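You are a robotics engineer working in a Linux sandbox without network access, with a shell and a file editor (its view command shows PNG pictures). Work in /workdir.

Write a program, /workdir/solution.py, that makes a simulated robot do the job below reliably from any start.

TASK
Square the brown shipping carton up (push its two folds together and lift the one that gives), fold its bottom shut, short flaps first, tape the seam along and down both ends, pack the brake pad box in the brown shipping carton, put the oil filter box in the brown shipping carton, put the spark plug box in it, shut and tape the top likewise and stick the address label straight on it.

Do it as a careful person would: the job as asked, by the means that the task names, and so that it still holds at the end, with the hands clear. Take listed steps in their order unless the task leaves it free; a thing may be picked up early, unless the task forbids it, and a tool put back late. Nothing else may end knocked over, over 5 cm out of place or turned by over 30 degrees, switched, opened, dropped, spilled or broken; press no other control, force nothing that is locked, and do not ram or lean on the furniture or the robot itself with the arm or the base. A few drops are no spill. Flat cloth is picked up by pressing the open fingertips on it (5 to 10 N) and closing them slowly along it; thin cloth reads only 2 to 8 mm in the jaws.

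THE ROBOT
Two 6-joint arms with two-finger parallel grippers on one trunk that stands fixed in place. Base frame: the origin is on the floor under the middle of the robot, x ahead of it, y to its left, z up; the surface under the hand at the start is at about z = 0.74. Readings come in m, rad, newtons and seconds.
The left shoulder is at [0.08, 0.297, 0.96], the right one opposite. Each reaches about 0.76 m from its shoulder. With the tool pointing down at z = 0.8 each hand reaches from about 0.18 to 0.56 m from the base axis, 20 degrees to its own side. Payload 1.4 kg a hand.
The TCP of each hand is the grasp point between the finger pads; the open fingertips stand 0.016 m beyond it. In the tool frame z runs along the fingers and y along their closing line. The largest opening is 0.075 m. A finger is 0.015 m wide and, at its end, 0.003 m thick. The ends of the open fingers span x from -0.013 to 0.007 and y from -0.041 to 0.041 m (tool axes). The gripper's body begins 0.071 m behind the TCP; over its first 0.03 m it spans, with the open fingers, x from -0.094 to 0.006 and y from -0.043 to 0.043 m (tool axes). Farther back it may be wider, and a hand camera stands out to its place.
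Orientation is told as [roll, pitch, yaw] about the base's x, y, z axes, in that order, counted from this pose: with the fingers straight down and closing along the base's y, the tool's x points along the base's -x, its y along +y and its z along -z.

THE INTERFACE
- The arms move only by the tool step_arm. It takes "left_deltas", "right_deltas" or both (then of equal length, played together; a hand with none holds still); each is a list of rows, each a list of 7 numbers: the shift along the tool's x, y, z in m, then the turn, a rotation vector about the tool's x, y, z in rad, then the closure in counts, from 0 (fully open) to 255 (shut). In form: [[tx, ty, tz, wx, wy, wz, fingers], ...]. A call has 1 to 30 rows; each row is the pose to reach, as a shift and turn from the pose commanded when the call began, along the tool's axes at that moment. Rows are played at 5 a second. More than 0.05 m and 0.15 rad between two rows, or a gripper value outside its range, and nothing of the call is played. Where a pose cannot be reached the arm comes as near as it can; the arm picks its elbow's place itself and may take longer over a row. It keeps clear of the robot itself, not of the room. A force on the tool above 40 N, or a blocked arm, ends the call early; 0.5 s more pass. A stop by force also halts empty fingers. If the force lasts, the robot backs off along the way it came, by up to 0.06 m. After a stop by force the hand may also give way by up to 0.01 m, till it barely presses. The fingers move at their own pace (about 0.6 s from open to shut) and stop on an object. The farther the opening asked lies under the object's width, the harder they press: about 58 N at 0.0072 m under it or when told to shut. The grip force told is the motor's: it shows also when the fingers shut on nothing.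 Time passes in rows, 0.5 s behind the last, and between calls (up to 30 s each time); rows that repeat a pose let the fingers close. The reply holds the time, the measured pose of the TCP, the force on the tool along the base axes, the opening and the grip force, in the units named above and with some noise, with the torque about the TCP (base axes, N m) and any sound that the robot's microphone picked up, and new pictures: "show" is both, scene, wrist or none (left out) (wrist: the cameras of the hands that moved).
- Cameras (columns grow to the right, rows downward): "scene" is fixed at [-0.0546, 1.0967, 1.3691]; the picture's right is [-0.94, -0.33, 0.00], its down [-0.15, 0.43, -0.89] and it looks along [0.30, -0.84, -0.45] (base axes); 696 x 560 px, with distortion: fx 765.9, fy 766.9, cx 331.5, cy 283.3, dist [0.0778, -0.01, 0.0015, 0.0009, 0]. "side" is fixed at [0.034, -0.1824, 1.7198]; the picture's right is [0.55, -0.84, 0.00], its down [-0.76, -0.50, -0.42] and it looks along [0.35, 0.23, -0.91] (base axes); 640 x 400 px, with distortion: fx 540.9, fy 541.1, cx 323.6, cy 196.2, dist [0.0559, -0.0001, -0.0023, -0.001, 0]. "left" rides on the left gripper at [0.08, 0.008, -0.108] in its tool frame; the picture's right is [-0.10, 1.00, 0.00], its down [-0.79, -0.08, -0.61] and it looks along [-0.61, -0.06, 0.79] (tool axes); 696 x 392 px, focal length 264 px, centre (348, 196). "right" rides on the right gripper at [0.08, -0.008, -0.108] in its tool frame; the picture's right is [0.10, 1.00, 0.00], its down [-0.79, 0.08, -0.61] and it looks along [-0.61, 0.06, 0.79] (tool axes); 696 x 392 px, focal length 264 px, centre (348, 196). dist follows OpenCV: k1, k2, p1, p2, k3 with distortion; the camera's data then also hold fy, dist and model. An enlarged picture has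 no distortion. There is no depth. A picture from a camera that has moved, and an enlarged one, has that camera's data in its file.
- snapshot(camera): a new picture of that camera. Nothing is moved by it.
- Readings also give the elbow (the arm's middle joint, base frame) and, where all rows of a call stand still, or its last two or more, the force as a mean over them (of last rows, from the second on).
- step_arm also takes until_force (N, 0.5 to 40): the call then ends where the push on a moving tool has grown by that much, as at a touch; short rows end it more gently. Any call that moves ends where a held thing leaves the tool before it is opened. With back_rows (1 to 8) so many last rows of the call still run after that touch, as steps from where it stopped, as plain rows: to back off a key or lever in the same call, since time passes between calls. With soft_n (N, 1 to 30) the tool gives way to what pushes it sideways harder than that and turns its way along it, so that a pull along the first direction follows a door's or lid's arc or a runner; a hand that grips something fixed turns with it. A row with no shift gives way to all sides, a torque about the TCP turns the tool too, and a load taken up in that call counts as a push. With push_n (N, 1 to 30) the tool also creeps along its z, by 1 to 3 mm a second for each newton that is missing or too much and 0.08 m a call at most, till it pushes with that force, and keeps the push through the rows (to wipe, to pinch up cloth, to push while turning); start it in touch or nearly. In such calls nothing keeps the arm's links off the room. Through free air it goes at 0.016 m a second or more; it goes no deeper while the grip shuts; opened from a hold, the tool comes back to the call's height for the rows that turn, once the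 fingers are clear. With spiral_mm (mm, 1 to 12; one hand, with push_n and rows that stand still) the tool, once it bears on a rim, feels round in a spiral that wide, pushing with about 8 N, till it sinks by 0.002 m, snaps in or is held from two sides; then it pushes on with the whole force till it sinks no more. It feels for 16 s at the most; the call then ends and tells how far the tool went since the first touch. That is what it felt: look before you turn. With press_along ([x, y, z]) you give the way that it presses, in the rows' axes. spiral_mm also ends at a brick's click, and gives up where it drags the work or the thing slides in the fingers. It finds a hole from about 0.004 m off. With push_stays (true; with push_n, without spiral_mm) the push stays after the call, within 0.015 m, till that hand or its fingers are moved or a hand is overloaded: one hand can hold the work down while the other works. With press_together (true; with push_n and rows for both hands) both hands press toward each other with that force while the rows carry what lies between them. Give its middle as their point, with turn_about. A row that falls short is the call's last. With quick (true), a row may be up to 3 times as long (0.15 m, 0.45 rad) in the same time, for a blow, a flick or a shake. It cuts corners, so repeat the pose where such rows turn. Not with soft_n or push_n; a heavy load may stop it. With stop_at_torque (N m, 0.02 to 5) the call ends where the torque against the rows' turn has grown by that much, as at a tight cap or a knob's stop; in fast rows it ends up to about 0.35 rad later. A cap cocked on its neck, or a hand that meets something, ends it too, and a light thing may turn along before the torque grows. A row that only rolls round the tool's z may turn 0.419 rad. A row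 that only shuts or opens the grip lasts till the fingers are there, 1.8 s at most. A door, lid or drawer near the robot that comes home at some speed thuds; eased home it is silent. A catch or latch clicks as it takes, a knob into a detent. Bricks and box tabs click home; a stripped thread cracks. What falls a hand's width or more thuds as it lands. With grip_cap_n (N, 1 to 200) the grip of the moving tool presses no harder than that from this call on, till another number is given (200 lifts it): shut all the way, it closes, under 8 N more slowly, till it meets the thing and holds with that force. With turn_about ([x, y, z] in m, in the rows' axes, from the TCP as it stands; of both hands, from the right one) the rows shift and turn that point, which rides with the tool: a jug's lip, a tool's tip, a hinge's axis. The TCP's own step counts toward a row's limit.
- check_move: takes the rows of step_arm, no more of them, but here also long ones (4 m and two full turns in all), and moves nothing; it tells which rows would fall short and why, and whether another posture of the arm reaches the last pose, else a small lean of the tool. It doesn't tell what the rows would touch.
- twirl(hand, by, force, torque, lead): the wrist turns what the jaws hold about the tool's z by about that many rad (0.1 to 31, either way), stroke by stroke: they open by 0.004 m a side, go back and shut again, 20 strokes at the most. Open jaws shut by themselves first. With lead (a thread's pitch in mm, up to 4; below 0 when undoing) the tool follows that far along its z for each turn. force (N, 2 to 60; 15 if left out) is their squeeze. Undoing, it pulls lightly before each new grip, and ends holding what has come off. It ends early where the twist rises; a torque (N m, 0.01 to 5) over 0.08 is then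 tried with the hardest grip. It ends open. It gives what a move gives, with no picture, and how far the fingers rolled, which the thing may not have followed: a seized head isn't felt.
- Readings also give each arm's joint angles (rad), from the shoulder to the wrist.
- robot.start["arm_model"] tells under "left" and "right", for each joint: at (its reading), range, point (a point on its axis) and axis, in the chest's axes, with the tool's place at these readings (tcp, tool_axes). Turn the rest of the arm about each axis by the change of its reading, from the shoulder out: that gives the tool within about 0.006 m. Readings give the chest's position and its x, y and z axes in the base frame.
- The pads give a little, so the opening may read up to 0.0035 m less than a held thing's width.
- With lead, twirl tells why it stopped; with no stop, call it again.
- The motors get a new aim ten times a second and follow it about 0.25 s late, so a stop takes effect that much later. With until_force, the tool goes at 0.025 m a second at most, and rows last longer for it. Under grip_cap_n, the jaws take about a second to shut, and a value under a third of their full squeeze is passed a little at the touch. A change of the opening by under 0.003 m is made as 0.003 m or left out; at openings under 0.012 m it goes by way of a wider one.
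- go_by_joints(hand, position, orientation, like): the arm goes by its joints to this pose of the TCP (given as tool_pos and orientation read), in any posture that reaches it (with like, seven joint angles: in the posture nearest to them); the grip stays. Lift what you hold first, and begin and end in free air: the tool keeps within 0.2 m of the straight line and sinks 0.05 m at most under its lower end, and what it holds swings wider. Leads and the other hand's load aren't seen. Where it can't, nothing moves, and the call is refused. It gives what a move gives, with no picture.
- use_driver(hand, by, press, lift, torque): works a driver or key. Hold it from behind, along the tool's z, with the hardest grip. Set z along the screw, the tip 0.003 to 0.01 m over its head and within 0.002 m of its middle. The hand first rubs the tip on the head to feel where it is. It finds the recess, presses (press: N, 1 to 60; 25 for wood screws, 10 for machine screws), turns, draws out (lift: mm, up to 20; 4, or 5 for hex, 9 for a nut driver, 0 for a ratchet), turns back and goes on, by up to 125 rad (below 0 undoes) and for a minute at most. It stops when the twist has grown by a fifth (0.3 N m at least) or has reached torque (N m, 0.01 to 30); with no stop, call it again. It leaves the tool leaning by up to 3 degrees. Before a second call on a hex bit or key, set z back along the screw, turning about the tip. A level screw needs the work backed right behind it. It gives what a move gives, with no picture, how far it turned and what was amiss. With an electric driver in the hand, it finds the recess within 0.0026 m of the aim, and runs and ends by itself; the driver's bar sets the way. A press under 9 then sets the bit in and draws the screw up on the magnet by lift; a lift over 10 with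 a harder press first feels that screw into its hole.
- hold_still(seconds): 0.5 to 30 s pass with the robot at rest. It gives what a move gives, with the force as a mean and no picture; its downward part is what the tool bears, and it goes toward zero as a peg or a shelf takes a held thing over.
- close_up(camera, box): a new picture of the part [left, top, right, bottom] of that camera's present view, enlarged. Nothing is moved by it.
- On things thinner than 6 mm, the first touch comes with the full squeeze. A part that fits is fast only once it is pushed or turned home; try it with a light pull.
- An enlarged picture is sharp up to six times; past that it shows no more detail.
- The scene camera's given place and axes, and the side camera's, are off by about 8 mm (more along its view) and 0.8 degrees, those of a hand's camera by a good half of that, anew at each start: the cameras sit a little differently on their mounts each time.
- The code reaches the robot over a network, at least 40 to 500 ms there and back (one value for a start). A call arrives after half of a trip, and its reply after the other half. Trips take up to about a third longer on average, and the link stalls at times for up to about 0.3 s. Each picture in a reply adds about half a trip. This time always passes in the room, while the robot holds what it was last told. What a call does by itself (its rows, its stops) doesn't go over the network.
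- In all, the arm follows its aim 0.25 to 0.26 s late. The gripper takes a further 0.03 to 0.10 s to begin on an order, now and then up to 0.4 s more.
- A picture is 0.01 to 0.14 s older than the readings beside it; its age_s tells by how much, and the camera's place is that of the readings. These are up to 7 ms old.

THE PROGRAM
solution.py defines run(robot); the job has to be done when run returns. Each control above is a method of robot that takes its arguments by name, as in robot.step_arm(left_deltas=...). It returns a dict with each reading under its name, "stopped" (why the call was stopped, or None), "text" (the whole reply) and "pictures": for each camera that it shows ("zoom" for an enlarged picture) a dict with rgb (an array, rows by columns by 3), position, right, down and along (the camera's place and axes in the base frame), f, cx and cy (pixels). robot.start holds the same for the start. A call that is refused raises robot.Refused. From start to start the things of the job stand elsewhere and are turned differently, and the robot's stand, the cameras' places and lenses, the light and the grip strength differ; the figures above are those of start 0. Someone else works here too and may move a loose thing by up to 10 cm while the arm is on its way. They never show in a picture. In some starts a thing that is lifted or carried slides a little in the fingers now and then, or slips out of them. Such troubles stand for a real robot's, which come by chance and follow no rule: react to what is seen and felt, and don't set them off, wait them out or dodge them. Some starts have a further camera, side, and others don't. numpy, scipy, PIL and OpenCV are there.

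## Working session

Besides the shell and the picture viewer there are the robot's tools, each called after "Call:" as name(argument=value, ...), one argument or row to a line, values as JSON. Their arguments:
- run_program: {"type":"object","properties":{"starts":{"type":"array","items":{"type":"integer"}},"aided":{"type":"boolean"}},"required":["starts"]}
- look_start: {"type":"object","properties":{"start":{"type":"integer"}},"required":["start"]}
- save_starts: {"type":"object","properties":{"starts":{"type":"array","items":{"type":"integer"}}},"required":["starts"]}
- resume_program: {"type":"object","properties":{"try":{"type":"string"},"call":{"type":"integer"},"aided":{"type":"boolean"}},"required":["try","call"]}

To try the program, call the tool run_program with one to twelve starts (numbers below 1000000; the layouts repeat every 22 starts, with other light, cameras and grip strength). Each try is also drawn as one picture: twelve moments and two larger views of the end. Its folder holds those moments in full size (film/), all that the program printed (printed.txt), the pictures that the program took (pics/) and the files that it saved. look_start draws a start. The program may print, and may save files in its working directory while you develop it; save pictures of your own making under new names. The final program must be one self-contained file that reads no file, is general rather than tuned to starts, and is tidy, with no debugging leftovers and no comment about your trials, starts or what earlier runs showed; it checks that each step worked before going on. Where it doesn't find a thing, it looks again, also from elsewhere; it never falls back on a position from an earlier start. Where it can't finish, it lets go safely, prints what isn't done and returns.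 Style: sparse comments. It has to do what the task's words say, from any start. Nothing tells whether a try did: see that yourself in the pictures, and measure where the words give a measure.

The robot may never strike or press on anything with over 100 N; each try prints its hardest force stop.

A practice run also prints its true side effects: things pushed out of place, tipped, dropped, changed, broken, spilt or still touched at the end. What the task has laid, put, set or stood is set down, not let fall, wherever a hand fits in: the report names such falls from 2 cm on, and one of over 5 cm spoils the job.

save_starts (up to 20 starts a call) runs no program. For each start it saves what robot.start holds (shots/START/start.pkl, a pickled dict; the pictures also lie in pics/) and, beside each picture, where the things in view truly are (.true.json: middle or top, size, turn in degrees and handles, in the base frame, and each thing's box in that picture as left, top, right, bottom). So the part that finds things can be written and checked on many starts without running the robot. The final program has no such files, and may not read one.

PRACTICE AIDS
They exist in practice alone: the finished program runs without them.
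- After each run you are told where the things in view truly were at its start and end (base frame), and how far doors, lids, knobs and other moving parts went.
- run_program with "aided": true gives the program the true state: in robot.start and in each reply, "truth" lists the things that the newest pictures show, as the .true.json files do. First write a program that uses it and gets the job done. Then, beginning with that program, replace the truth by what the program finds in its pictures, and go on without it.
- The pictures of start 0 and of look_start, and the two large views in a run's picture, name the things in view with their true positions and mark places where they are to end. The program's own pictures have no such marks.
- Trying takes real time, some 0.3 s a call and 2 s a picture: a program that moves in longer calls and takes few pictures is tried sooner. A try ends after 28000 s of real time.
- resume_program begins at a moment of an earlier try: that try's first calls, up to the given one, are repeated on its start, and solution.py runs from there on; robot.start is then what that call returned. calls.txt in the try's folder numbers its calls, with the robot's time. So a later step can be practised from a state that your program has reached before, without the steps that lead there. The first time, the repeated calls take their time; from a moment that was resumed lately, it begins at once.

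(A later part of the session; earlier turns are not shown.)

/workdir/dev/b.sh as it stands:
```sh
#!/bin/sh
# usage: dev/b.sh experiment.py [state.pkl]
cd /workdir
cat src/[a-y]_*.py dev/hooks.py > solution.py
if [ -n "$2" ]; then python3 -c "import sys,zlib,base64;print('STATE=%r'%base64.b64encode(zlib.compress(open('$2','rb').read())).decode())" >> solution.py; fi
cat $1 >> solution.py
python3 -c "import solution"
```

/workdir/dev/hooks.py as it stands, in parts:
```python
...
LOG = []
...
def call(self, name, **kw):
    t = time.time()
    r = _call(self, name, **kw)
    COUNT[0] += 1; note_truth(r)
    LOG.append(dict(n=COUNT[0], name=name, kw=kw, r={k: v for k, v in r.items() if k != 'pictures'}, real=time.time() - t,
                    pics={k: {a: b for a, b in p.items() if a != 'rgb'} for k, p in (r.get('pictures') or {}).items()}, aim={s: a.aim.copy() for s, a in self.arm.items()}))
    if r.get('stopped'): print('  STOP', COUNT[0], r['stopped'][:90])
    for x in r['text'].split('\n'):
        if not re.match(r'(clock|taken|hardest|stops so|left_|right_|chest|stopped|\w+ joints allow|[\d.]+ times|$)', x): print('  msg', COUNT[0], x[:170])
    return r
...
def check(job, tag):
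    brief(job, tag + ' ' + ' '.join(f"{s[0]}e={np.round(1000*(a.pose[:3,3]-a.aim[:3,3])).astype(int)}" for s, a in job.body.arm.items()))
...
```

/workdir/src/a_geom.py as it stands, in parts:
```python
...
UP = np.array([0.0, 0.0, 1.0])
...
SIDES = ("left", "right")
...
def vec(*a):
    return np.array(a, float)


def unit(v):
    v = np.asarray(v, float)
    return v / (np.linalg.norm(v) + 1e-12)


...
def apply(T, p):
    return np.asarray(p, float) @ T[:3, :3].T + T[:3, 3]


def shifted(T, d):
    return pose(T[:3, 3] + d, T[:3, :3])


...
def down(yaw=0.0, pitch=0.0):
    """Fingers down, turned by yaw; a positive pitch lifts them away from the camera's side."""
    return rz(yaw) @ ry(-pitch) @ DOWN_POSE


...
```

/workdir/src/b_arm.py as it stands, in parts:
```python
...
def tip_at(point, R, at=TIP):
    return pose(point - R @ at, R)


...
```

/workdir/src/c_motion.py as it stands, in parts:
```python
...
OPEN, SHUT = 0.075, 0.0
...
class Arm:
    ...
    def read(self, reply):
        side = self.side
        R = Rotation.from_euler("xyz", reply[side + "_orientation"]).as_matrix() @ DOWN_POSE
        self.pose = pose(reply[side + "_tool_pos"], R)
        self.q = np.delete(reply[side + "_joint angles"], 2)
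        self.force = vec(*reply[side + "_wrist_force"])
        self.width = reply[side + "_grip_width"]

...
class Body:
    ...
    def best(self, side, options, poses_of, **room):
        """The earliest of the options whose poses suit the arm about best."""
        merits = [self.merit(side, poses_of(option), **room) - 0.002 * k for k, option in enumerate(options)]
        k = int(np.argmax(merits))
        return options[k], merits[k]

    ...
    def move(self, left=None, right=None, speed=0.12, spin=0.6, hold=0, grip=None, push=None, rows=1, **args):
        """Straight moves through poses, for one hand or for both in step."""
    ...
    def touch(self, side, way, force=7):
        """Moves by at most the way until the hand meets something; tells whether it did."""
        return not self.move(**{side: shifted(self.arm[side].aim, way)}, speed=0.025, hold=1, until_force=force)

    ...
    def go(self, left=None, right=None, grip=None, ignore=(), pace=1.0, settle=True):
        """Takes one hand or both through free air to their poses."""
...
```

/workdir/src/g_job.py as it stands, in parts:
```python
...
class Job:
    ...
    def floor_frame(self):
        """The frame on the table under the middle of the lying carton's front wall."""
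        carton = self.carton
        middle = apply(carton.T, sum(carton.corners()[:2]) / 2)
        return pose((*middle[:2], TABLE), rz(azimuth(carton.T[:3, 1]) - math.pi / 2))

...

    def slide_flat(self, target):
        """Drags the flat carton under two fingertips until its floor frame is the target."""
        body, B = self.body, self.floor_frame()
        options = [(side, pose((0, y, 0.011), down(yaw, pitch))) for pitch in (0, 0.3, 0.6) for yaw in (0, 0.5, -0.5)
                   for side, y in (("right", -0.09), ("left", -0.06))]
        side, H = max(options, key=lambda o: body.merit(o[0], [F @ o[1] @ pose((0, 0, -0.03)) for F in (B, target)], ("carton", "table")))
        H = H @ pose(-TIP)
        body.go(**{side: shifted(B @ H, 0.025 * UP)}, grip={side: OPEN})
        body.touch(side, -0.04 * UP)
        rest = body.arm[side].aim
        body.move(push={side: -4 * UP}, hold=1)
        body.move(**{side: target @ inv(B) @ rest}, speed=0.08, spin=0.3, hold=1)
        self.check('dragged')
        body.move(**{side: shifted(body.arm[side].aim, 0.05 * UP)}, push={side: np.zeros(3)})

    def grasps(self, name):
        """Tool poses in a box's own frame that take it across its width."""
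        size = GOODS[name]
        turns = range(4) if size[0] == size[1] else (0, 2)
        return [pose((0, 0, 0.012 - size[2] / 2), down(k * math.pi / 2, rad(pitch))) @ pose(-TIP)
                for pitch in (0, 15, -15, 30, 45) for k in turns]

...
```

Call:
run_program(
  starts=[13,2,7,21],
  aided=true,
)

```text
start 13: the program crashed; ended at 34 s after 21 calls; force stops 0; side effects: none; picture: runs/017_start13/film.png
truly, at the start (base frame, m): brown shipping carton middle [0.36, -0.004, 0.742], turned -79.0 degrees; brake pad box middle [0.609, 0.14, 0.754], turned 154.0 degrees; brown shipping carton inside top [0.316, -0.013, 0.818], turned -79.0 degrees; oil filter box middle [0.461, 0.182, 0.761], turned 164.0 degrees; spark plug box middle [0.383, 0.281, 0.752], turned 52.0 degrees; address label middle [0.421, -0.406, 0.815], turned -84.0 degrees; brown shipping carton back bottom flap middle [0.3, -0.168, 0.751], turned to 0.0 degrees (shut 90.0, open 0.0); brown shipping carton back wall middle [0.387, -0.152, 0.751], turned to 178.0 degrees (shut 90.0, open 0.0); brown shipping carton right bottom flap middle [0.31, -0.197, 0.744], turned to -0.0 degrees (shut 90.0, open 0.0); brown shipping carton right wall middle [0.393, -0.181, 0.744], turned to 2.0 degrees (shut 90.0, open 0.0); brown shipping carton front bottom flap middle [0.272, -0.021, 0.742], turned to 0.0 degrees (shut 90.0, open 0.0); brown shipping carton left bottom flap middle [0.271, 0.009, 0.748], turned to 0.0 degrees (shut 90.0, open 0.0); brown shipping carton left wall middle [0.354, 0.025, 0.748], turned to 2.0 degrees (shut 90.0, open 0.0); brown shipping carton back top flap middle [0.475, -0.135, 0.751], turned to 0.0 degrees (shut 90.0, open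 0.0); brown shipping carton left top flap middle [0.437, 0.041, 0.748], turned to 0.0 degrees (shut 90.0, open 0.0); brown shipping carton right top flap middle [0.477, -0.165, 0.744], turned to -0.0 degrees (shut 90.0, open 0.0)
truly, at the end (base frame, m): brown shipping carton middle [0.363, 0.004, 0.742], turned -80.0 degrees; brake pad box middle [0.609, 0.14, 0.754], turned 154.0 degrees; brown shipping carton inside top [0.319, -0.004, 0.818], turned -80.0 degrees; oil filter box middle [0.488, 0.274, 0.761], turned 163.0 degrees; spark plug box middle [0.383, 0.281, 0.752], turned 52.0 degrees; address label middle [0.421, -0.406, 0.815], turned -84.0 degrees; brown shipping carton back wall middle [0.39, -0.143, 0.751], turned to 178.0 degrees (shut 90.0, open 0.0); brown shipping carton right wall middle [0.395, -0.173, 0.744], turned to 2.0 degrees (shut 90.0, open 0.0); brown shipping carton left wall middle [0.358, 0.034, 0.748], turned to 2.0 degrees (shut 90.0, open 0.0); brown shipping carton back top flap middle [0.477, -0.128, 0.751], turned to 0.0 degrees (shut 90.0, open 0.0); brown shipping carton back bottom flap middle [0.302, -0.159, 0.751], turned to 0.0 degrees (shut 90.0, open 0.0); brown shipping carton front top flap middle [0.451, 0.02, 0.742], turned to 0.0 degrees (shut 90.0, open 0.0); brown shipping carton front bottom flap middle [0.276, -0.011, 0.742], turned to 0.0 degrees (shut 90.0, open 0.0); brown shipping carton right top flap middle [0.479, -0.158, 0.744], turned to -0.0 degrees (shut 90.0, open 0.0); brown shipping carton right bottom flap middle [0.311, -0.188, 0.744], turned to -0.0 degrees (shut 90.0, open 0.0); brown shipping carton left top flap middle [0.442, 0.049, 0.748], turned to 0.0 degrees (shut 90.0, open 0.0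)
truly, parts that move: brown shipping carton back bottom flap turns from 90 (shut) to 0 (open) degrees: 0 at the start, 0 to 0 on the way, 0 at the end; brown shipping carton back wall turns from 90 (shut) to 0 (open) degrees: 178 at the start, 178 to 178 on the way, 178 at the end; brown shipping carton right bottom flap turns from 90 (shut) to 0 (open) degrees: -0 at the start, -0 to -0 on the way, -0 at the end; brown shipping carton right wall turns from 90 (shut) to 0 (open) degrees: 2 at the start, 2 to 2 on the way, 2 at the end; brown shipping carton front bottom flap turns from 90 (shut) to 0 (open) degrees: 0 at the start, 0 to 0 on the way, 0 at the end; brown shipping carton left bottom flap turns from 90 (shut) to 0 (open) degrees: 0 at the start, 0 to 0 on the way, 0 at the end; brown shipping carton left wall turns from 90 (shut) to 0 (open) degrees: 2 at the start, 2 to 2 on the way, 2 at the end; brown shipping carton back top flap turns from 90 (shut) to 0 (open) degrees: 0 at the start, 0 to 0 on the way, 0 at the end
oil filter box 0.6 left [0.49  0.28  0.761]
width 0.0498
  STOP 17 stopped in row 8 (right hand): the force on the tool changed by as much as was asked; the 
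#19 dragged le=[ 2 -2  2] re=[ -8 -12   1]: th=2  c=[ 0.376 -0.07   0.746] yaw=10 turn=-0 tilt=0 FL=[0 0 0] FR=[-5 -6  6]
target [0.38 0.02 0.74]
#21 placed le=[ 2 -2  2] re=[3 1 0]: th=2  c=[ 0.377 -0.069  0.746] yaw=10 turn=0 tilt=0 FL=[0 1 1] FR=[ 1 -1 -2]
Traceback (most recent call last):
  File "solution.py", line 798, in run
    sense(job, 'scene'); job.check('placed'); mark(job, 'placed')
                                              ~~~~^^^^^^^^^^^^^^^
  File "solution.py", line 725, in mark
    print('MARK', tag, COUNT[0], 't', LOG[-1]['r']['clock'] if LOG else 0)
                                      ~~~~~~~~~~~~^^^^^^^^^
KeyError: 'clock'

start 2: the program crashed; ended at 31 s after 22 calls; force stops 0; side effects: none; picture: runs/017_start2/film.png
truly, at the start (base frame, m): brown shipping carton middle [0.502, 0.044, 0.742], turned -92.0 degrees; brake pad box middle [0.478, 0.267, 0.754], turned 5.0 degrees; brown shipping carton inside top [0.457, 0.046, 0.818], turned -92.0 degrees; oil filter box middle [0.681, 0.178, 0.761], turned -159.0 degrees; spark plug box middle [0.401, 0.404, 0.752], turned -125.0 degrees; address label middle [0.585, -0.314, 0.815], turned -92.0 degrees; brown shipping carton left bottom flap middle [0.418, 0.077, 0.748], turned to 0.0 degrees (shut 90.0, open 0.0); brown shipping carton front bottom flap middle [0.413, 0.047, 0.742], turned to 0.0 degrees (shut 90.0, open 0.0); brown shipping carton back bottom flap middle [0.408, -0.103, 0.751], turned to 0.0 degrees (shut 90.0, open 0.0); brown shipping carton left wall middle [0.503, 0.074, 0.748], turned to 2.0 degrees (shut 90.0, open 0.0); brown shipping carton right bottom flap middle [0.411, -0.133, 0.744], turned to -0.0 degrees (shut 90.0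, open 0.0); brown shipping carton back wall middle [0.497, -0.106, 0.751], turned to 178.0 degrees (shut 90.0, open 0.0); brown shipping carton left top flap middle [0.587, 0.071, 0.748], turned to 0.0 degrees (shut 90.0, open 0.0); brown shipping carton front top flap middle [0.59, 0.041, 0.742], turned to 0.0 degrees (shut 90.0, open 0.0); brown shipping carton back top flap middle [0.585, -0.109, 0.751], turned to 0.0 degrees (shut 90.0, open 0.0)
truly, at the end (base frame, m): brown shipping carton middle [0.506, 0.073, 0.742], turned -93.0 degrees; brake pad box middle [0.521, 0.369, 0.754], turned 40.0 degrees; brown shipping carton inside top [0.462, 0.075, 0.818], turned -93.0 degrees; oil filter box middle [0.681, 0.178, 0.761], turned -159.0 degrees; spark plug box middle [0.401, 0.404, 0.752], turned -125.0 degrees; address label middle [0.585, -0.314, 0.815], turned -92.0 degrees; brown shipping carton back wall middle [0.498, -0.077, 0.751], turned to 178.0 degrees (shut 90.0, open 0.0); brown shipping carton back bottom flap middle [0.409, -0.072, 0.751], turned to 0.0 degrees (shut 90.0, open 0.0); brown shipping carton left wall middle [0.508, 0.103, 0.748], turned to 2.0 degrees (shut 90.0, open 0.0); brown shipping carton back top flap middle [0.586, -0.082, 0.751], turned to 0.0 degrees (shut 90.0, open 0.0); brown shipping carton front bottom flap middle [0.418, 0.078, 0.742], turned to 0.0 degrees (shut 90.0, open 0.0); brown shipping carton front top flap middle [0.595, 0.068, 0.742], turned to 0.0 degrees (shut 90.0, open 0.0); brown shipping carton right bottom flap middle [0.411, -0.102, 0.744], turned to -0.0 degrees (shut 90.0, open 0.0); brown shipping carton left bottom flap middle [0.423, 0.108, 0.748], turned to 0.0 degrees (shut 90.0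, open 0.0); brown shipping carton left top flap middle [0.593, 0.098, 0.748], turned to 0.0 degrees (shut 90.0, open 0.0); label feeder middle [0.611, -0.315, 0.777], turned -92.0 degrees
truly, parts that move: brown shipping carton left bottom flap turns from 90 (shut) to 0 (open) degrees: 0 at the start, 0 to 0 on the way, 0 at the end; brown shipping carton front bottom flap turns from 90 (shut) to 0 (open) degrees: 0 at the start, 0 to 0 on the way, 0 at the end; brown shipping carton back bottom flap turns from 90 (shut) to 0 (open) degrees: 0 at the start, 0 to 0 on the way, 0 at the end; brown shipping carton left wall turns from 90 (shut) to 0 (open) degrees: 2 at the start, 2 to 2 on the way, 2 at the end; brown shipping carton right bottom flap turns from 90 (shut) to 0 (open) degrees: -0 at the start, -0 to -0 on the way, -0 at the end; brown shipping carton back wall turns from 90 (shut) to 0 (open) degrees: 178 at the start, 178 to 178 on the way, 178 at the end; brown shipping carton left top flap turns from 90 (shut) to 0 (open) degrees: 0 at the start, 0 to 0 on the way, 0 at the end; brown shipping carton front top flap turns from 90 (shut) to 0 (open) degrees: 0 at the start, 0 to 0 on the way, 0 at the end
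brake pad box 0.6 left [0.52  0.37  0.754]
width 0.0519
  STOP 14 stopped in row 6 (left hand): the force on the tool changed by as much as was asked; the c
  STOP 18 stopped in row 8 (right hand): the force on the tool changed by as much as was asked; the 
#20 dragged le=[-3 -1 -5] re=[  1 -12  -1]: th=2  c=[ 0.502 -0.002  0.746] yaw=-3 turn=-0 tilt=-0 FL=[ 0  0 -1] FR=[-7 -8  6]
target [0.5    0.1001 0.74  ]
#22 placed le=[-3 -1 -5] re=[ 4 -1 -6]: th=2  c=[ 0.502 -0.002  0.746] yaw=-3 turn=-0 tilt=-0 FL=[0 0 0] FR=[ 2  1 -1]
Traceback (most recent call last):
  File "solution.py", line 798, in run
    sense(job, 'scene'); job.check('placed'); mark(job, 'placed')
                                              ~~~~^^^^^^^^^^^^^^^
  File "solution.py", line 725, in mark
    print('MARK', tag, COUNT[0], 't', LOG[-1]['r']['clock'] if LOG else 0)
                                      ~~~~~~~~~~~~^^^^^^^^^
KeyError: 'clock'

start 7: the program crashed; ended at 65 s after 34 calls; force stops 0; side effects: none; picture: runs/017_start7/film.png
truly, at the start (base frame, m): brown shipping carton middle [0.399, 0.037, 0.742], turned -96.0 degrees; brake pad box middle [0.581, 0.139, 0.754], turned 126.0 degrees; brown shipping carton inside top [0.355, 0.041, 0.818], turned -96.0 degrees; oil filter box middle [0.457, 0.212, 0.761], turned 88.0 degrees; spark plug box middle [0.576, 0.301, 0.752], turned -115.0 degrees; address label middle [0.486, -0.368, 0.815], turned -84.0 degrees; brown shipping carton back bottom flap middle [0.295, -0.103, 0.751], turned to 0.0 degrees (shut 90.0, open 0.0); brown shipping carton back wall middle [0.384, -0.112, 0.751], turned to 178.0 degrees (shut 90.0, open 0.0); brown shipping carton back top flap middle [0.472, -0.122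, 0.751], turned to 0.0 degrees (shut 90.0, open 0.0); brown shipping carton front bottom flap middle [0.311, 0.046, 0.742], turned to 0.0 degrees (shut 90.0, open 0.0); brown shipping carton left bottom flap middle [0.318, 0.076, 0.748], turned to 0.0 degrees (shut 90.0, open 0.0); brown shipping carton left wall middle [0.402, 0.067, 0.748], turned to 2.0 degrees (shut 90.0, open 0.0); brown shipping carton front top flap middle [0.488, 0.028, 0.742], turned to 0.0 degrees (shut 90.0, open 0.0); brown shipping carton left top flap middle [0.487, 0.058, 0.748], turned to 0.0 degrees (shut 90.0, open 0.0); label feeder middle [0.512, -0.366, 0.777], turned -84.0 degrees
truly, at the end (base frame, m): brown shipping carton middle [0.413, 0.046, 0.742], turned -96.0 degrees; brake pad box middle [0.41, 0.338, 0.754], turned 127.0 degrees; brown shipping carton inside top [0.369, 0.051, 0.818], turned -96.0 degrees; oil filter box middle [0.634, 0.238, 0.761], turned 139.0 degrees; spark plug box middle [0.576, 0.301, 0.752], turned -115.0 degrees; address label middle [0.486, -0.368, 0.815], turned -84.0 degrees; brown shipping carton back wall middle [0.398, -0.103, 0.751], turned to 178.0 degrees (shut 90.0, open 0.0); brown shipping carton back top flap middle [0.486, -0.112, 0.751], turned to 0.0 degrees (shut 90.0, open 0.0); brown shipping carton left wall middle [0.416, 0.076, 0.748], turned to 2.0 degrees (shut 90.0, open 0.0); brown shipping carton back bottom flap middle [0.309, -0.094, 0.751], turned to 0.0 degrees (shut 90.0, open 0.0); brown shipping carton front top flap middle [0.501, 0.037, 0.742], turned to 0.0 degrees (shut 90.0, open 0.0); brown shipping carton left top flap middle [0.501, 0.068, 0.748], turned to 0.0 degrees (shut 90.0, open 0.0); brown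 shipping carton front bottom flap middle [0.325, 0.055, 0.742], turned to 0.0 degrees (shut 90.0, open 0.0); brown shipping carton left bottom flap middle [0.332, 0.085, 0.748], turned to 0.0 degrees (shut 90.0, open 0.0); label feeder middle [0.512, -0.366, 0.777], turned -84.0 degrees; leaflet middle [0.759, -0.24, 0.873], turned -96.0 degrees
truly, parts that move: brown shipping carton back bottom flap turns from 90 (shut) to 0 (open) degrees: 0 at the start, 0 to 0 on the way, 0 at the end; brown shipping carton back wall turns from 90 (shut) to 0 (open) degrees: 178 at the start, 178 to 178 on the way, 178 at the end; brown shipping carton back top flap turns from 90 (shut) to 0 (open) degrees: 0 at the start, 0 to 0 on the way, 0 at the end; brown shipping carton front bottom flap turns from 90 (shut) to 0 (open) degrees: 0 at the start, 0 to 0 on the way, 0 at the end; brown shipping carton left bottom flap turns from 90 (shut) to 0 (open) degrees: 0 at the start, 0 to 0 on the way, 0 at the end; brown shipping carton left wall turns from 90 (shut) to 0 (open) degrees: 2 at the start, 2 to 2 on the way, 2 at the end; brown shipping carton front top flap turns from 90 (shut) to 0 (open) degrees: 0 at the start, 0 to 0 on the way, 0 at the end; brown shipping carton left top flap turns from 90 (shut) to 0 (open) degrees: 0 at the start, 0 to 0 on the way, 0 at the end
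brake pad box 0.3764209147599312 left [0.4093 0.34   0.754 ]
width 0.0519
  STOP 13 stopped in row 6 (left hand): the force on the tool changed by as much as was asked; the c
oil filter box -1.1721813060994435 left [0.6493 0.25   0.761 ]
width 0.0486
  STOP 25 stopped in row 3 (left hand): the force on the tool changed by as much as was asked; the c
  STOP 30 stopped in row 8 (right hand): the force on the tool changed by as much as was asked; the 
#32 dragged le=[-38  -4 -41] re=[-7 -3  0]: th=2  c=[ 0.405 -0.028  0.746] yaw=-6 turn=0 tilt=-0 FL=[1 0 0] FR=[-6 -4  4]
target [0.4193 0.049  0.74  ]
#34 placed le=[-38  -4 -41] re=[4 3 1]: th=2  c=[ 0.405 -0.028  0.746] yaw=-6 turn=0 tilt=-0 FL=[1 0 0] FR=[ 0  1 -1]
Traceback (most recent call last):
  File "solution.py", line 798, in run
    sense(job, 'scene'); job.check('placed'); mark(job, 'placed')
                                              ~~~~^^^^^^^^^^^^^^^
  File "solution.py", line 725, in mark
    print('MARK', tag, COUNT[0], 't', LOG[-1]['r']['clock'] if LOG else 0)
                                      ~~~~~~~~~~~~^^^^^^^^^
KeyError: 'clock'

start 21: the program crashed; ended at 33 s after 22 calls; force stops 0; side effects: none; picture: runs/017_start21/film.png
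truly, at the start (base frame, m): brown shipping carton middle [0.347, 0.015, 0.742], turned -87.0 degrees; brake pad box middle [0.355, 0.221, 0.754], turned 178.0 degrees; brown shipping carton inside top [0.303, 0.013, 0.818], turned -87.0 degrees; oil filter box middle [0.392, 0.363, 0.761], turned -8.0 degrees; spark plug box middle [0.237, 0.334, 0.752], turned 96.0 degrees; address label middle [0.463, -0.334, 0.815], turned -87.0 degrees; brown shipping carton back bottom flap middle [0.267, -0.139, 0.751], turned to 0.0 degrees (shut 90.0, open 0.0); brown shipping carton front bottom flap middle [0.259, 0.01, 0.742], turned to 0.0 degrees (shut 90.0, open 0.0); brown shipping carton left bottom flap middle [0.261, 0.04, 0.748], turned to 0.0 degrees (shut 90.0, open 0.0); brown shipping carton left wall middle [0.346, 0.045, 0.748], turned to 2.0 degrees (shut 90.0, open 0.0); brown shipping carton back wall middle [0.356, -0.134, 0.751], turned to 178.0 degrees (shut 90.0, open 0.0); brown shipping carton left top flap middle [0.43, 0.05, 0.748], turned to 0.0 degrees (shut 90.0, open 0.0); brown shipping carton front top flap middle [0.436, 0.02, 0.742], turned to 0.0 degrees (shut 90.0, open 0.0); brown shipping carton back top flap middle [0.445, -0.129, 0.751], turned to 0.0 degrees (shut 90.0, open 0.0); label feeder middle [0.489, -0.332, 0.777], turned -87.0 degrees; leaflet middle [0.696, -0.06, 0.873], turned -87.0 degrees
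truly, at the end (base frame, m): brown shipping carton middle [0.366, 0.063, 0.742], turned -86.0 degrees; brake pad box middle [0.522, 0.342, 0.754], turned 176.0 degrees; brown shipping carton inside top [0.322, 0.06, 0.818], turned -86.0 degrees; oil filter box middle [0.392, 0.363, 0.761], turned -8.0 degrees; spark plug box middle [0.237, 0.334, 0.752], turned 96.0 degrees; address label middle [0.463, -0.334, 0.815], turned -87.0 degrees; brown shipping carton back wall middle [0.376, -0.087, 0.751], turned to 178.0 degrees (shut 90.0, open 0.0); brown shipping carton back top flap middle [0.465, -0.081, 0.751], turned to 0.0 degrees (shut 90.0, open 0.0); brown shipping carton left wall middle [0.364, 0.093, 0.748], turned to 2.0 degrees (shut 90.0, open 0.0); brown shipping carton front top flap middle [0.455, 0.068, 0.742], turned to 0.0 degrees (shut 90.0, open 0.0); brown shipping carton back bottom flap middle [0.288, -0.093, 0.751], turned to 0.0 degrees (shut 90.0, open 0.0); brown shipping carton front bottom flap middle [0.278, 0.057, 0.742], turned to 0.0 degrees (shut 90.0, open 0.0); brown shipping carton left top flap middle [0.449, 0.098, 0.748], turned to 0.0 degrees (shut 90.0, open 0.0); brown shipping carton left bottom flap middle [0.28, 0.087, 0.748], turned to 0.0 degrees (shut 90.0, open 0.0); leaflet middle [0.696, -0.06, 0.873], turned -87.0 degrees; label feeder middle [0.489, -0.332, 0.777], turned -87.0 degrees
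truly, parts that move: brown shipping carton back bottom flap turns from 90 (shut) to 0 (open) degrees: 0 at the start, 0 to 0 on the way, 0 at the end; brown shipping carton front bottom flap turns from 90 (shut) to 0 (open) degrees: 0 at the start, 0 to 0 on the way, 0 at the end; brown shipping carton left bottom flap turns from 90 (shut) to 0 (open) degrees: 0 at the start, 0 to 0 on the way, 0 at the end; brown shipping carton left wall turns from 90 (shut) to 0 (open) degrees: 2 at the start, 2 to 2 on the way, 2 at the end; brown shipping carton back wall turns from 90 (shut) to 0 (open) degrees: 178 at the start, 178 to 178 on the way, 178 at the end; brown shipping carton left top flap turns from 90 (shut) to 0 (open) degrees: 0 at the start, 0 to 0 on the way, 0 at the end; brown shipping carton front top flap turns from 90 (shut) to 0 (open) degrees: 0 at the start, 0 to 0 on the way, 0 at the end; brown shipping carton back top flap turns from 90 (shut) to 0 (open) degrees: 0 at the start, 0 to 0 on the way, 0 at the end
brake pad box 0.6 left [0.52  0.34  0.754]
width 0.0525
  STOP 18 stopped in row 8 (right hand): the force on the tool changed by as much as was asked; the 
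#20 dragged le=[0 1 2] re=[ -7 -11   1]: th=2  c=[ 0.371 -0.012  0.746] yaw=4 turn=0 tilt=-0 FL=[ 0  1 -1] FR=[-6 -7  6]
target [0.38  0.083 0.74 ]
#22 placed le=[0 1 2] re=[ 3  2 -2]: th=2  c=[ 0.371 -0.012  0.746] yaw=4 turn=0 tilt=-0 FL=[ 0  0 -1] FR=[ 1  0 -2]
Traceback (most recent call last):
  File "solution.py", line 798, in run
    sense(job, 'scene'); job.check('placed'); mark(job, 'placed')
                                              ~~~~^^^^^^^^^^^^^^^
  File "solution.py", line 725, in mark
    print('MARK', tag, COUNT[0], 't', LOG[-1]['r']['clock'] if LOG else 0)
                                      ~~~~~~~~~~~~^^^^^^^^^
KeyError: 'clock'
```

```bash
cd /workdir; python3 - <<'EOF'
p='/workdir/dev/hooks.py'; s=open(p).read()
s=s.replace("LOG[-1]['r']['clock'] if LOG else 0)","next((l['r']['clock'] for l in LOG[::-1] if 'clock' in l['r']), 0))")
s=s.replace("    if r.get('stopped'): print(","    if r.get('stopped') and 'as much as was asked' not in r['stopped']: print(")
open(p,'w').write(s)
p='/workdir/src/g_job.py'; s=open(p).read()
a=s.index("    def slide_flat"); b=s.index("    def grasps")
s=s[:a]+'''    def slide_flat(self, target):
        """Drags the flat carton under both hands' fingertips until its floor frame is the target."""
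        body, B = self.body, self.floor_frame()
        spots = {"left": vec(0, 0.06, 0.011), "right": vec(0, -0.17, 0.011)}
        tips, pulls = {}, {}
        for side, spot in spots.items():
            ends = apply(B, spot), apply(target, spot)
            options = [down(yaw, pitch) for pitch in (0.2, 0.5, 0) for yaw in (0, 0.4, -0.4)]
            R, _ = body.best(side, options, lambda R: [tip_at(p + 0.03 * UP, R) for p in ends], ignore=("carton",), width=0)
            tips[side], pulls[side] = tip_at(ends[0], R), ends[1] - ends[0]
        body.go(*(shifted(tips[side], 0.025 * UP) for side in SIDES), grip=dict.fromkeys(SIDES, SHUT))
        for side in SIDES:
            body.touch(side, -0.04 * UP)
        rest = {side: body.arm[side].aim for side in SIDES}
        body.move(push={side: -3 * UP + 3 * unit(pulls[side]) for side in SIDES})
        body.move(*(shifted(rest[side], pulls[side] + 0.006 * unit(pulls[side])) for side in SIDES), speed=0.08, hold=1)
        self.check('dragged')
        body.move(*(shifted(body.arm[side].aim, 0.05 * UP) for side in SIDES), push=dict.fromkeys(SIDES, np.zeros(3)))

'''+s[b:]
open(p,'w').write(s)
EOF
sh dev/b.sh dev/x2.py
```

```text
(no output)
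```

Call:
run_program(
  starts=[13,2,21],
  aided=true,
)

```text
start 13: the program ran to its end; ended at 209 s after 141 calls; force stops 0; side effects: none; picture: runs/018_start13/film.png
truly, at the start (base frame, m): brown shipping carton middle [0.36, -0.004, 0.742], turned -79.0 degrees; brake pad box middle [0.609, 0.14, 0.754], turned 154.0 degrees; brown shipping carton inside top [0.316, -0.013, 0.818], turned -79.0 degrees; oil filter box middle [0.461, 0.182, 0.761], turned 164.0 degrees; spark plug box middle [0.383, 0.281, 0.752], turned 52.0 degrees; address label middle [0.421, -0.406, 0.815], turned -84.0 degrees; brown shipping carton back bottom flap middle [0.3, -0.168, 0.751], turned to 0.0 degrees (shut 90.0, open 0.0); brown shipping carton back wall middle [0.387, -0.152, 0.751], turned to 178.0 degrees (shut 90.0, open 0.0); brown shipping carton right bottom flap middle [0.31, -0.197, 0.744], turned to -0.0 degrees (shut 90.0, open 0.0); brown shipping carton right wall middle [0.393, -0.181, 0.744], turned to 2.0 degrees (shut 90.0, open 0.0); brown shipping carton front bottom flap middle [0.272, -0.021, 0.742], turned to 0.0 degrees (shut 90.0, open 0.0); brown shipping carton left bottom flap middle [0.271, 0.009, 0.748], turned to 0.0 degrees (shut 90.0, open 0.0); brown shipping carton left wall middle [0.354, 0.025, 0.748], turned to 2.0 degrees (shut 90.0, open 0.0); brown shipping carton back top flap middle [0.475, -0.135, 0.751], turned to 0.0 degrees (shut 90.0, open 0.0); brown shipping carton left top flap middle [0.437, 0.041, 0.748], turned to 0.0 degrees (shut 90.0, open 0.0); brown shipping carton right top flap middle [0.477, -0.165, 0.744], turned to -0.0 degrees (shut 90.0, open 0.0)
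truly, at the end (base frame, m): brown shipping carton middle [0.396, 0.091, 0.742], turned -96.0 degrees; brake pad box middle [0.609, 0.14, 0.754], turned 154.0 degrees; brown shipping carton inside top [0.352, 0.095, 0.818], turned -96.0 degrees; oil filter box middle [0.489, 0.275, 0.761], turned 163.0 degrees; spark plug box middle [0.383, 0.281, 0.752], turned 52.0 degrees; address label middle [0.421, -0.406, 0.815], turned -84.0 degrees; brown shipping carton left wall middle [0.399, 0.121, 0.748], turned to 2.0 degrees (shut 90.0, open 0.0); brown shipping carton left bottom flap middle [0.314, 0.129, 0.748], turned to 0.0 degrees (shut 90.0, open 0.0); brown shipping carton right wall middle [0.378, -0.089, 0.744], turned to 2.0 degrees (shut 90.0, open 0.0); brown shipping carton left top flap middle [0.483, 0.112, 0.748], turned to 0.0 degrees (shut 90.0, open 0.0); brown shipping carton front bottom flap middle [0.308, 0.1, 0.742], turned to 0.0 degrees (shut 90.0, open 0.0); brown shipping carton right bottom flap middle [0.293, -0.08, 0.744], turned to -0.0 degrees (shut 90.0, open 0.0); brown shipping carton back wall middle [0.381, -0.059, 0.751], turned to 178.0 degrees (shut 90.0, open 0.0); brown shipping carton right top flap middle [0.462, -0.097, 0.744], turned to -0.0 degrees (shut 90.0, open 0.0); brown shipping carton front top flap middle [0.484, 0.082, 0.742], turned to 0.0 degrees (shut 90.0, open 0.0); brown shipping carton back bottom flap middle [0.292, -0.05, 0.751], turned to 0.0 degrees (shut 90.0, open 0.0)
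truly, parts that move: brown shipping carton back bottom flap turns from 90 (shut) to 0 (open) degrees: 0 at the start, 0 to 0 on the way, 0 at the end; brown shipping carton back wall turns from 90 (shut) to 0 (open) degrees: 178 at the start, 169.6 to 178 on the way, 178 at the end; brown shipping carton right bottom flap turns from 90 (shut) to 0 (open) degrees: -0 at the start, -0 to -0 on the way, -0 at the end; brown shipping carton right wall turns from 90 (shut) to 0 (open) degrees: 2 at the start, 2 to 10.4 on the way, 2 at the end; brown shipping carton front bottom flap turns from 90 (shut) to 0 (open) degrees: 0 at the start, 0 to 0 on the way, 0 at the end; brown shipping carton left bottom flap turns from 90 (shut) to 0 (open) degrees: 0 at the start, 0 to 0 on the way, 0 at the end; brown shipping carton left wall turns from 90 (shut) to 0 (open) degrees: 2 at the start, 2 to 10.4 on the way, 2 at the end; brown shipping carton back top flap turns from 90 (shut) to 0 (open) degrees: 0 at the start, 0 to 0 on the way, 0 at the end
oil filter box 0.6 left [0.49  0.28  0.761]
width 0.0494
#27 dragged le=[10  6  0] re=[-7  5  0]: th=2  c=[ 0.379 -0.052  0.746] yaw=-5 turn=0 tilt=0 FL=[-4  2  3] FR=[4 0 3]
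target [0.38 0.02 0.74]
#29 placed le=[5 0 1] re=[3 3 0]: th=2  c=[ 0.379 -0.053  0.746] yaw=-5 turn=0 tilt=0 FL=[ 0  1 -3] FR=[ 0 -2 -2]
MARK placed 29 t 45.8
V w=0.036 h=8 levels 7.8 2.0 z0=10.0 | 8/0: th=2.0 z=20.4 zl=4.7 | 14/0: th=2.0 z=31.5 zl=13.0 | 14/15: th=2.0 z=46.5 zl=13.2 | 20/15: th=2.0 z=59.2 zl=22.1 | 26/15: th=2.0 z=72.7 zl=31.9 [-0. -1. -3.]
V w=0.036 h=5 levels 8.2 1.8 z0=6.7 | 8/0: th=2.0 z=10.9 zl=0.2 | 14/0: th=2.9 z=11.4 zl=0.7 | 14/15: th=9.0 z=27.2 zl=0.7 | 20/15: th=9.7 z=29.5 zl=1.2 | 26/15: th=10.4 z=31.7 zl=1.5 [ -1. -21.  -3.]
V w=0.036 h=11 levels 7.7 1.6 z0=14.0 | 8/0: th=2.0 z=23.9 zl=4.2 | 14/0: th=2.0 z=34.0 zl=13.3 | 14/15: th=2.0 z=48.9 zl=13.4 | 20/15: th=2.0 z=61.3 zl=22.2 | 26/15: th=2.0 z=74.8 zl=32.0 [-0.  0. -3.]
V w=0 h=6 levels 7.1 1.3 z0=3.8 | 8/0: th=2.0 z=7.1 zl=0.0 | 14/0: th=2.0 z=7.5 zl=0.3 | 14/15: th=9.1 z=26.7 zl=0.3 | 20/15: th=9.5 z=28.2 zl=1.2 | 26/15: th=10.4 z=31.1 zl=1.3 [ -3. -22.  -0.]
V w=0 h=3 levels 7.0 1.3 z0=0.7 | 8/0: th=2.0 z=3.1 zl=-0.1 | 14/0: th=2.0 z=3.6 zl=0.4 | 14/15: th=2.0 z=21.9 zl=0.4 | 20/15: th=2.0 z=23.7 zl=0.8 | 26/15: th=2.0 z=25.8 zl=1.1 [ -3. -24.  -2.]
V w=0 h=9 levels 6.7 1.4 z0=9.0 | 8/0: th=2.0 z=25.0 zl=3.6 | 14/0: th=2.0 z=36.7 zl=12.8 | 14/15: th=2.0 z=53.2 zl=12.9 | 20/15: th=2.0 z=67.5 zl=21.2 | 26/15: th=2.0 z=83.3 zl=31.7 [ 0. -1. -4.]

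start 2: the program ran to its end; ended at 203 s after 145 calls; force stops 0; side effects: order label feed is still touched; picture: runs/018_start2/film.png
truly, at the start (base frame, m): brown shipping carton middle [0.502, 0.044, 0.742], turned -92.0 degrees; brake pad box middle [0.478, 0.267, 0.754], turned 5.0 degrees; brown shipping carton inside top [0.457, 0.046, 0.818], turned -92.0 degrees; oil filter box middle [0.681, 0.178, 0.761], turned -159.0 degrees; spark plug box middle [0.401, 0.404, 0.752], turned -125.0 degrees; address label middle [0.585, -0.314, 0.815], turned -92.0 degrees; brown shipping carton left bottom flap middle [0.418, 0.077, 0.748], turned to 0.0 degrees (shut 90.0, open 0.0); brown shipping carton front bottom flap middle [0.413, 0.047, 0.742], turned to 0.0 degrees (shut 90.0, open 0.0); brown shipping carton back bottom flap middle [0.408, -0.103, 0.751], turned to 0.0 degrees (shut 90.0, open 0.0); brown shipping carton left wall middle [0.503, 0.074, 0.748], turned to 2.0 degrees (shut 90.0, open 0.0); brown shipping carton right bottom flap middle [0.411, -0.133, 0.744], turned to -0.0 degrees (shut 90.0, open 0.0); brown shipping carton back wall middle [0.497, -0.106, 0.751], turned to 178.0 degrees (shut 90.0, open 0.0); brown shipping carton left top flap middle [0.587, 0.071, 0.748], turned to 0.0 degrees (shut 90.0, open 0.0); brown shipping carton front top flap middle [0.59, 0.041, 0.742], turned to 0.0 degrees (shut 90.0, open 0.0); brown shipping carton back top flap middle [0.585, -0.109, 0.751], turned to 0.0 degrees (shut 90.0, open 0.0)
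truly, at the end (base frame, m): brown shipping carton middle [0.494, 0.012, 0.742], turned -78.0 degrees; brake pad box middle [0.523, 0.371, 0.754], turned 40.0 degrees; brown shipping carton inside top [0.45, 0.003, 0.818], turned -78.0 degrees; oil filter box middle [0.681, 0.178, 0.761], turned -159.0 degrees; spark plug box middle [0.401, 0.404, 0.752], turned -125.0 degrees; address label middle [0.584, -0.315, 0.815], turned -91.0 degrees; brown shipping carton right wall middle [0.533, -0.164, 0.744], turned to 2.0 degrees (shut 90.0, open 0.0); label feeder middle [0.61, -0.315, 0.777], turned -91.0 degrees; brown shipping carton left wall middle [0.488, 0.042, 0.748], turned to 2.0 degrees (shut 90.0, open 0.0); brown shipping carton back wall middle [0.526, -0.134, 0.751], turned to 178.0 degrees (shut 90.0, open 0.0); brown shipping carton right bottom flap middle [0.45, -0.182, 0.744], turned to 0.0 degrees (shut 90.0, open 0.0); brown shipping carton right top flap middle [0.616, -0.145, 0.744], turned to 0.0 degrees (shut 90.0, open 0.0); brown shipping carton left top flap middle [0.571, 0.06, 0.748], turned to 0.0 degrees (shut 90.0, open 0.0); brown shipping carton left bottom flap middle [0.405, 0.024, 0.748], turned to 0.0 degrees (shut 90.0, open 0.0); brown shipping carton back bottom flap middle [0.439, -0.153, 0.751], turned to 0.0 degrees (shut 90.0, open 0.0); brown shipping carton back top flap middle [0.613, -0.115, 0.751], turned to 0.0 degrees (shut 90.0, open 0.0)
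truly, parts that move: brown shipping carton left bottom flap turns from 90 (shut) to 0 (open) degrees: 0 at the start, 0 to 0 on the way, 0 at the end; brown shipping carton front bottom flap turns from 90 (shut) to 0 (open) degrees: 0 at the start, 0 to 0 on the way, 0 at the end; brown shipping carton back bottom flap turns from 90 (shut) to 0 (open) degrees: 0 at the start, 0 to 0 on the way, 0 at the end; brown shipping carton left wall turns from 90 (shut) to 0 (open) degrees: 2 at the start, 2 to 2 on the way, 2 at the end; brown shipping carton right bottom flap turns from 90 (shut) to 0 (open) degrees: -0 at the start, -0 to -0 on the way, 0 at the end; brown shipping carton back wall turns from 90 (shut) to 0 (open) degrees: 178 at the start, 178 to 178 on the way, 178 at the end; brown shipping carton left top flap turns from 90 (shut) to 0 (open) degrees: 0 at the start, 0 to 0 on the way, 0 at the end; brown shipping carton front top flap turns from 90 (shut) to 0 (open) degrees: 0 at the start, 0 to 0 on the way, 0 at the end
brake pad box 0.6 left [0.52  0.37  0.754]
width 0.0519
#23 dragged le=[-4 16 15] re=[ 3 16  1]: th=2  c=[0.5   0.035 0.746] yaw=3 turn=-0 tilt=-0 FL=[ 7 -3 -2] FR=[-8 -6  3]
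target [0.5    0.1001 0.74  ]
#25 placed le=[ 8  4 27] re=[ 0  4 -2]: th=2  c=[0.5   0.035 0.746] yaw=2 turn=-0 tilt=-0 FL=[-1  0 -3] FR=[-2 -2 -2]
MARK placed 25 t 36.3
V w=0.036 h=8 levels 5.8 7.0 z0=8.6 | 8/0: th=2.0 z=20.6 zl=4.3 | 14/0: th=2.0 z=32.1 zl=12.6 | 14/15: th=2.0 z=44.3 zl=12.7 | 20/15: th=2.0 z=58.4 zl=21.0 | 26/15: th=2.0 z=72.3 zl=30.2 [ 1. -0. -3.]
V w=0.036 h=5 levels 6.1 6.7 z0=6.7 | 8/0: th=2.0 z=15.3 zl=3.6 | 14/0: th=2.0 z=25.2 zl=11.3 | 14/15: th=2.0 z=37.1 zl=11.7 | 20/15: th=2.0 z=49.0 zl=20.7 | 26/15: th=2.0 z=62.2 zl=30.2 [-1.  0. -3.]
V w=0.036 h=11 levels 6.5 29.9 z0=20.3 | 8/0: th=2.0 z=28.3 zl=3.1 | 14/0: th=2.0 z=37.4 zl=13.1 | 14/15: th=2.0 z=46.0 zl=13.2 | 20/15: th=2.0 z=61.2 zl=21.9 | 26/15: th=2.0 z=74.4 zl=31.7 [ 6.  0. -2.]
V w=0 h=6 levels 6.5 50.7 z0=3.2 | 8/0: th=2.0 z=13.4 zl=4.6 | 14/0: th=2.0 z=23.3 zl=13.7 | 14/15: th=2.0 z=39.5 zl=13.8 | 20/15: th=2.0 z=53.9 zl=25.4 | 26/15: th=2.0 z=69.4 zl=36.5 [ 8.  0. -2.]
V w=0 h=3 levels 6.5 51.3 z0=-4.3 | 8/0: th=2.0 z=5.3 zl=4.9 | 14/0: th=2.0 z=14.7 zl=14.2 | 14/15: th=2.0 z=30.8 zl=14.3 | 20/15: th=2.0 z=45.5 zl=27.9 | 26/15: th=2.0 z=60.3 zl=39.4 [ 2.  0. -2.]
V w=0 h=9 levels 6.9 51.8 z0=7.1 | 8/0: th=2.0 z=16.7 zl=4.6 | 14/0: th=2.0 z=28.1 zl=14.8 | 14/15: th=2.0 z=43.3 zl=14.9 | 20/15: th=2.0 z=56.9 zl=26.2 | 26/15: th=2.0 z=72.8 zl=39.7 [-2.  0. -2.]

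start 21: the program ran to its end; ended at 197 s after 138 calls; force stops 0; side effects: none; picture: runs/018_start21/film.png
truly, at the start (base frame, m): brown shipping carton middle [0.347, 0.015, 0.742], turned -87.0 degrees; brake pad box middle [0.355, 0.221, 0.754], turned 178.0 degrees; brown shipping carton inside top [0.303, 0.013, 0.818], turned -87.0 degrees; oil filter box middle [0.392, 0.363, 0.761], turned -8.0 degrees; spark plug box middle [0.237, 0.334, 0.752], turned 96.0 degrees; address label middle [0.463, -0.334, 0.815], turned -87.0 degrees; brown shipping carton back bottom flap middle [0.267, -0.139, 0.751], turned to 0.0 degrees (shut 90.0, open 0.0); brown shipping carton front bottom flap middle [0.259, 0.01, 0.742], turned to 0.0 degrees (shut 90.0, open 0.0); brown shipping carton left bottom flap middle [0.261, 0.04, 0.748], turned to 0.0 degrees (shut 90.0, open 0.0); brown shipping carton left wall middle [0.346, 0.045, 0.748], turned to 2.0 degrees (shut 90.0, open 0.0); brown shipping carton back wall middle [0.356, -0.134, 0.751], turned to 178.0 degrees (shut 90.0, open 0.0); brown shipping carton left top flap middle [0.43, 0.05, 0.748], turned to 0.0 degrees (shut 90.0, open 0.0); brown shipping carton front top flap middle [0.436, 0.02, 0.742], turned to 0.0 degrees (shut 90.0, open 0.0); brown shipping carton back top flap middle [0.445, -0.129, 0.751], turned to 0.0 degrees (shut 90.0, open 0.0); label feeder middle [0.489, -0.332, 0.777], turned -87.0 degrees; leaflet middle [0.696, -0.06, 0.873], turned -87.0 degrees
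truly, at the end (base frame, m): brown shipping carton middle [0.367, 0.11, 0.742], turned -83.0 degrees; brake pad box middle [0.522, 0.34, 0.754], turned 175.0 degrees; brown shipping carton inside top [0.322, 0.104, 0.818], turned -83.0 degrees; oil filter box middle [0.392, 0.363, 0.761], turned -8.0 degrees; spark plug box middle [0.237, 0.334, 0.752], turned 96.0 degrees; address label middle [0.463, -0.334, 0.815], turned -87.0 degrees; brown shipping carton left wall middle [0.363, 0.14, 0.748], turned to 2.0 degrees (shut 90.0, open 0.0); brown shipping carton right wall middle [0.39, -0.069, 0.744], turned to 2.0 degrees (shut 90.0, open 0.0); brown shipping carton right bottom flap middle [0.306, -0.079, 0.744], turned to -0.0 degrees (shut 90.0, open 0.0); brown shipping carton left top flap middle [0.447, 0.151, 0.748], turned to 0.0 degrees (shut 90.0, open 0.0); brown shipping carton left bottom flap middle [0.279, 0.129, 0.748], turned to 0.0 degrees (shut 90.0, open 0.0); brown shipping carton back wall middle [0.386, -0.039, 0.751], turned to 178.0 degrees (shut 90.0, open 0.0); brown shipping carton back bottom flap middle [0.298, -0.05, 0.751], turned to 0.0 degrees (shut 90.0, open 0.0); brown shipping carton front top flap middle [0.455, 0.121, 0.742], turned to 0.0 degrees (shut 90.0, open 0.0); brown shipping carton front bottom flap middle [0.279, 0.099, 0.742], turned to 0.0 degrees (shut 90.0, open 0.0); brown shipping carton back top flap middle [0.474, -0.027, 0.751], turned to 0.0 degrees (shut 90.0, open 0.0)
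truly, parts that move: brown shipping carton back bottom flap turns from 90 (shut) to 0 (open) degrees: 0 at the start, 0 to 0 on the way, 0 at the end; brown shipping carton front bottom flap turns from 90 (shut) to 0 (open) degrees: 0 at the start, 0 to 0 on the way, 0 at the end; brown shipping carton left bottom flap turns from 90 (shut) to 0 (open) degrees: 0 at the start, 0 to 0 on the way, 0 at the end; brown shipping carton left wall turns from 90 (shut) to 0 (open) degrees: 2 at the start, 2 to 9.3 on the way, 2 at the end; brown shipping carton back wall turns from 90 (shut) to 0 (open) degrees: 178 at the start, 170.7 to 178 on the way, 178 at the end; brown shipping carton left top flap turns from 90 (shut) to 0 (open) degrees: 0 at the start, 0 to 0 on the way, 0 at the end; brown shipping carton front top flap turns from 90 (shut) to 0 (open) degrees: 0 at the start, 0 to 0 on the way, 0 at the end; brown shipping carton back top flap turns from 90 (shut) to 0 (open) degrees: 0 at the start, 0 to 0 on the way, 0 at the end
brake pad box 0.6 left [0.52  0.34  0.754]
width 0.0525
#23 dragged le=[ 2 13 -2] re=[11 13  2]: th=2  c=[ 0.375 -0.002  0.746] yaw=2 turn=0 tilt=-0 FL=[1 0 0] FR=[-4 -4  2]
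target [0.38  0.083 0.74 ]
#25 placed le=[6 2 0] re=[ 6  4 -2]: th=2  c=[ 0.375 -0.002  0.746] yaw=2 turn=0 tilt=-0 FL=[ 0  0 -3] FR=[ 0 -1 -2]
MARK placed 25 t 37.0
V w=0.036 h=8 levels 2.5 5.7 z0=9.5 | 8/0: th=2.0 z=12.0 zl=0.1 | 14/0: th=2.0 z=12.7 zl=0.7 | 14/15: th=2.0 z=44.4 zl=12.9 | 20/15: th=2.0 z=59.0 zl=21.4 | 26/15: th=2.0 z=71.6 zl=31.7 [ 0. -2. -2.]
V w=0.036 h=5 levels 2.6 4.9 z0=5.5 | 8/0: th=2.0 z=8.7 zl=0.3 | 14/0: th=2.0 z=9.9 zl=1.0 | 14/15: th=2.0 z=23.2 zl=1.0 | 20/15: th=8.0 z=26.8 zl=1.3 | 26/15: th=9.1 z=30.5 zl=1.7 [  2. -19.  -0.]
V w=0.036 h=11 levels 2.4 5.9 z0=13.5 | 8/0: th=2.0 z=23.7 zl=4.7 | 14/0: th=2.0 z=35.1 zl=12.8 | 14/15: th=2.0 z=49.2 zl=13.2 | 20/15: th=2.0 z=61.1 zl=22.0 | 26/15: th=2.0 z=73.7 zl=31.9 [ 0.  0. -3.]
V w=0 h=6 levels 2.3 4.3 z0=8.4 | 8/0: th=2.0 z=12.5 zl=0.3 | 14/0: th=2.0 z=15.6 zl=0.8 | 14/15: th=2.0 z=28.9 zl=0.8 | 20/15: th=8.7 z=31.3 zl=1.3 | 26/15: th=9.3 z=33.5 zl=1.6 [  2. -20.  -1.]
V w=0 h=3 levels 2.1 4.8 z0=4.5 | 8/0: th=2.0 z=6.9 zl=0.2 | 14/0: th=2.0 z=7.9 zl=0.4 | 14/15: th=2.0 z=21.7 zl=0.4 | 20/15: th=2.0 z=22.1 zl=0.9 | 26/15: th=8.5 z=27.2 zl=1.6 [  3. -19.  -1.]
V w=0 h=9 levels 2.0 5.6 z0=9.6 | 8/0: th=2.0 z=21.1 zl=4.9 | 14/0: th=2.0 z=32.7 zl=12.6 | 14/15: th=2.0 z=49.1 zl=12.7 | 20/15: th=2.0 z=61.4 zl=21.6 | 26/15: th=2.0 z=75.0 zl=31.6 [ 0.  0. -3.]
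```

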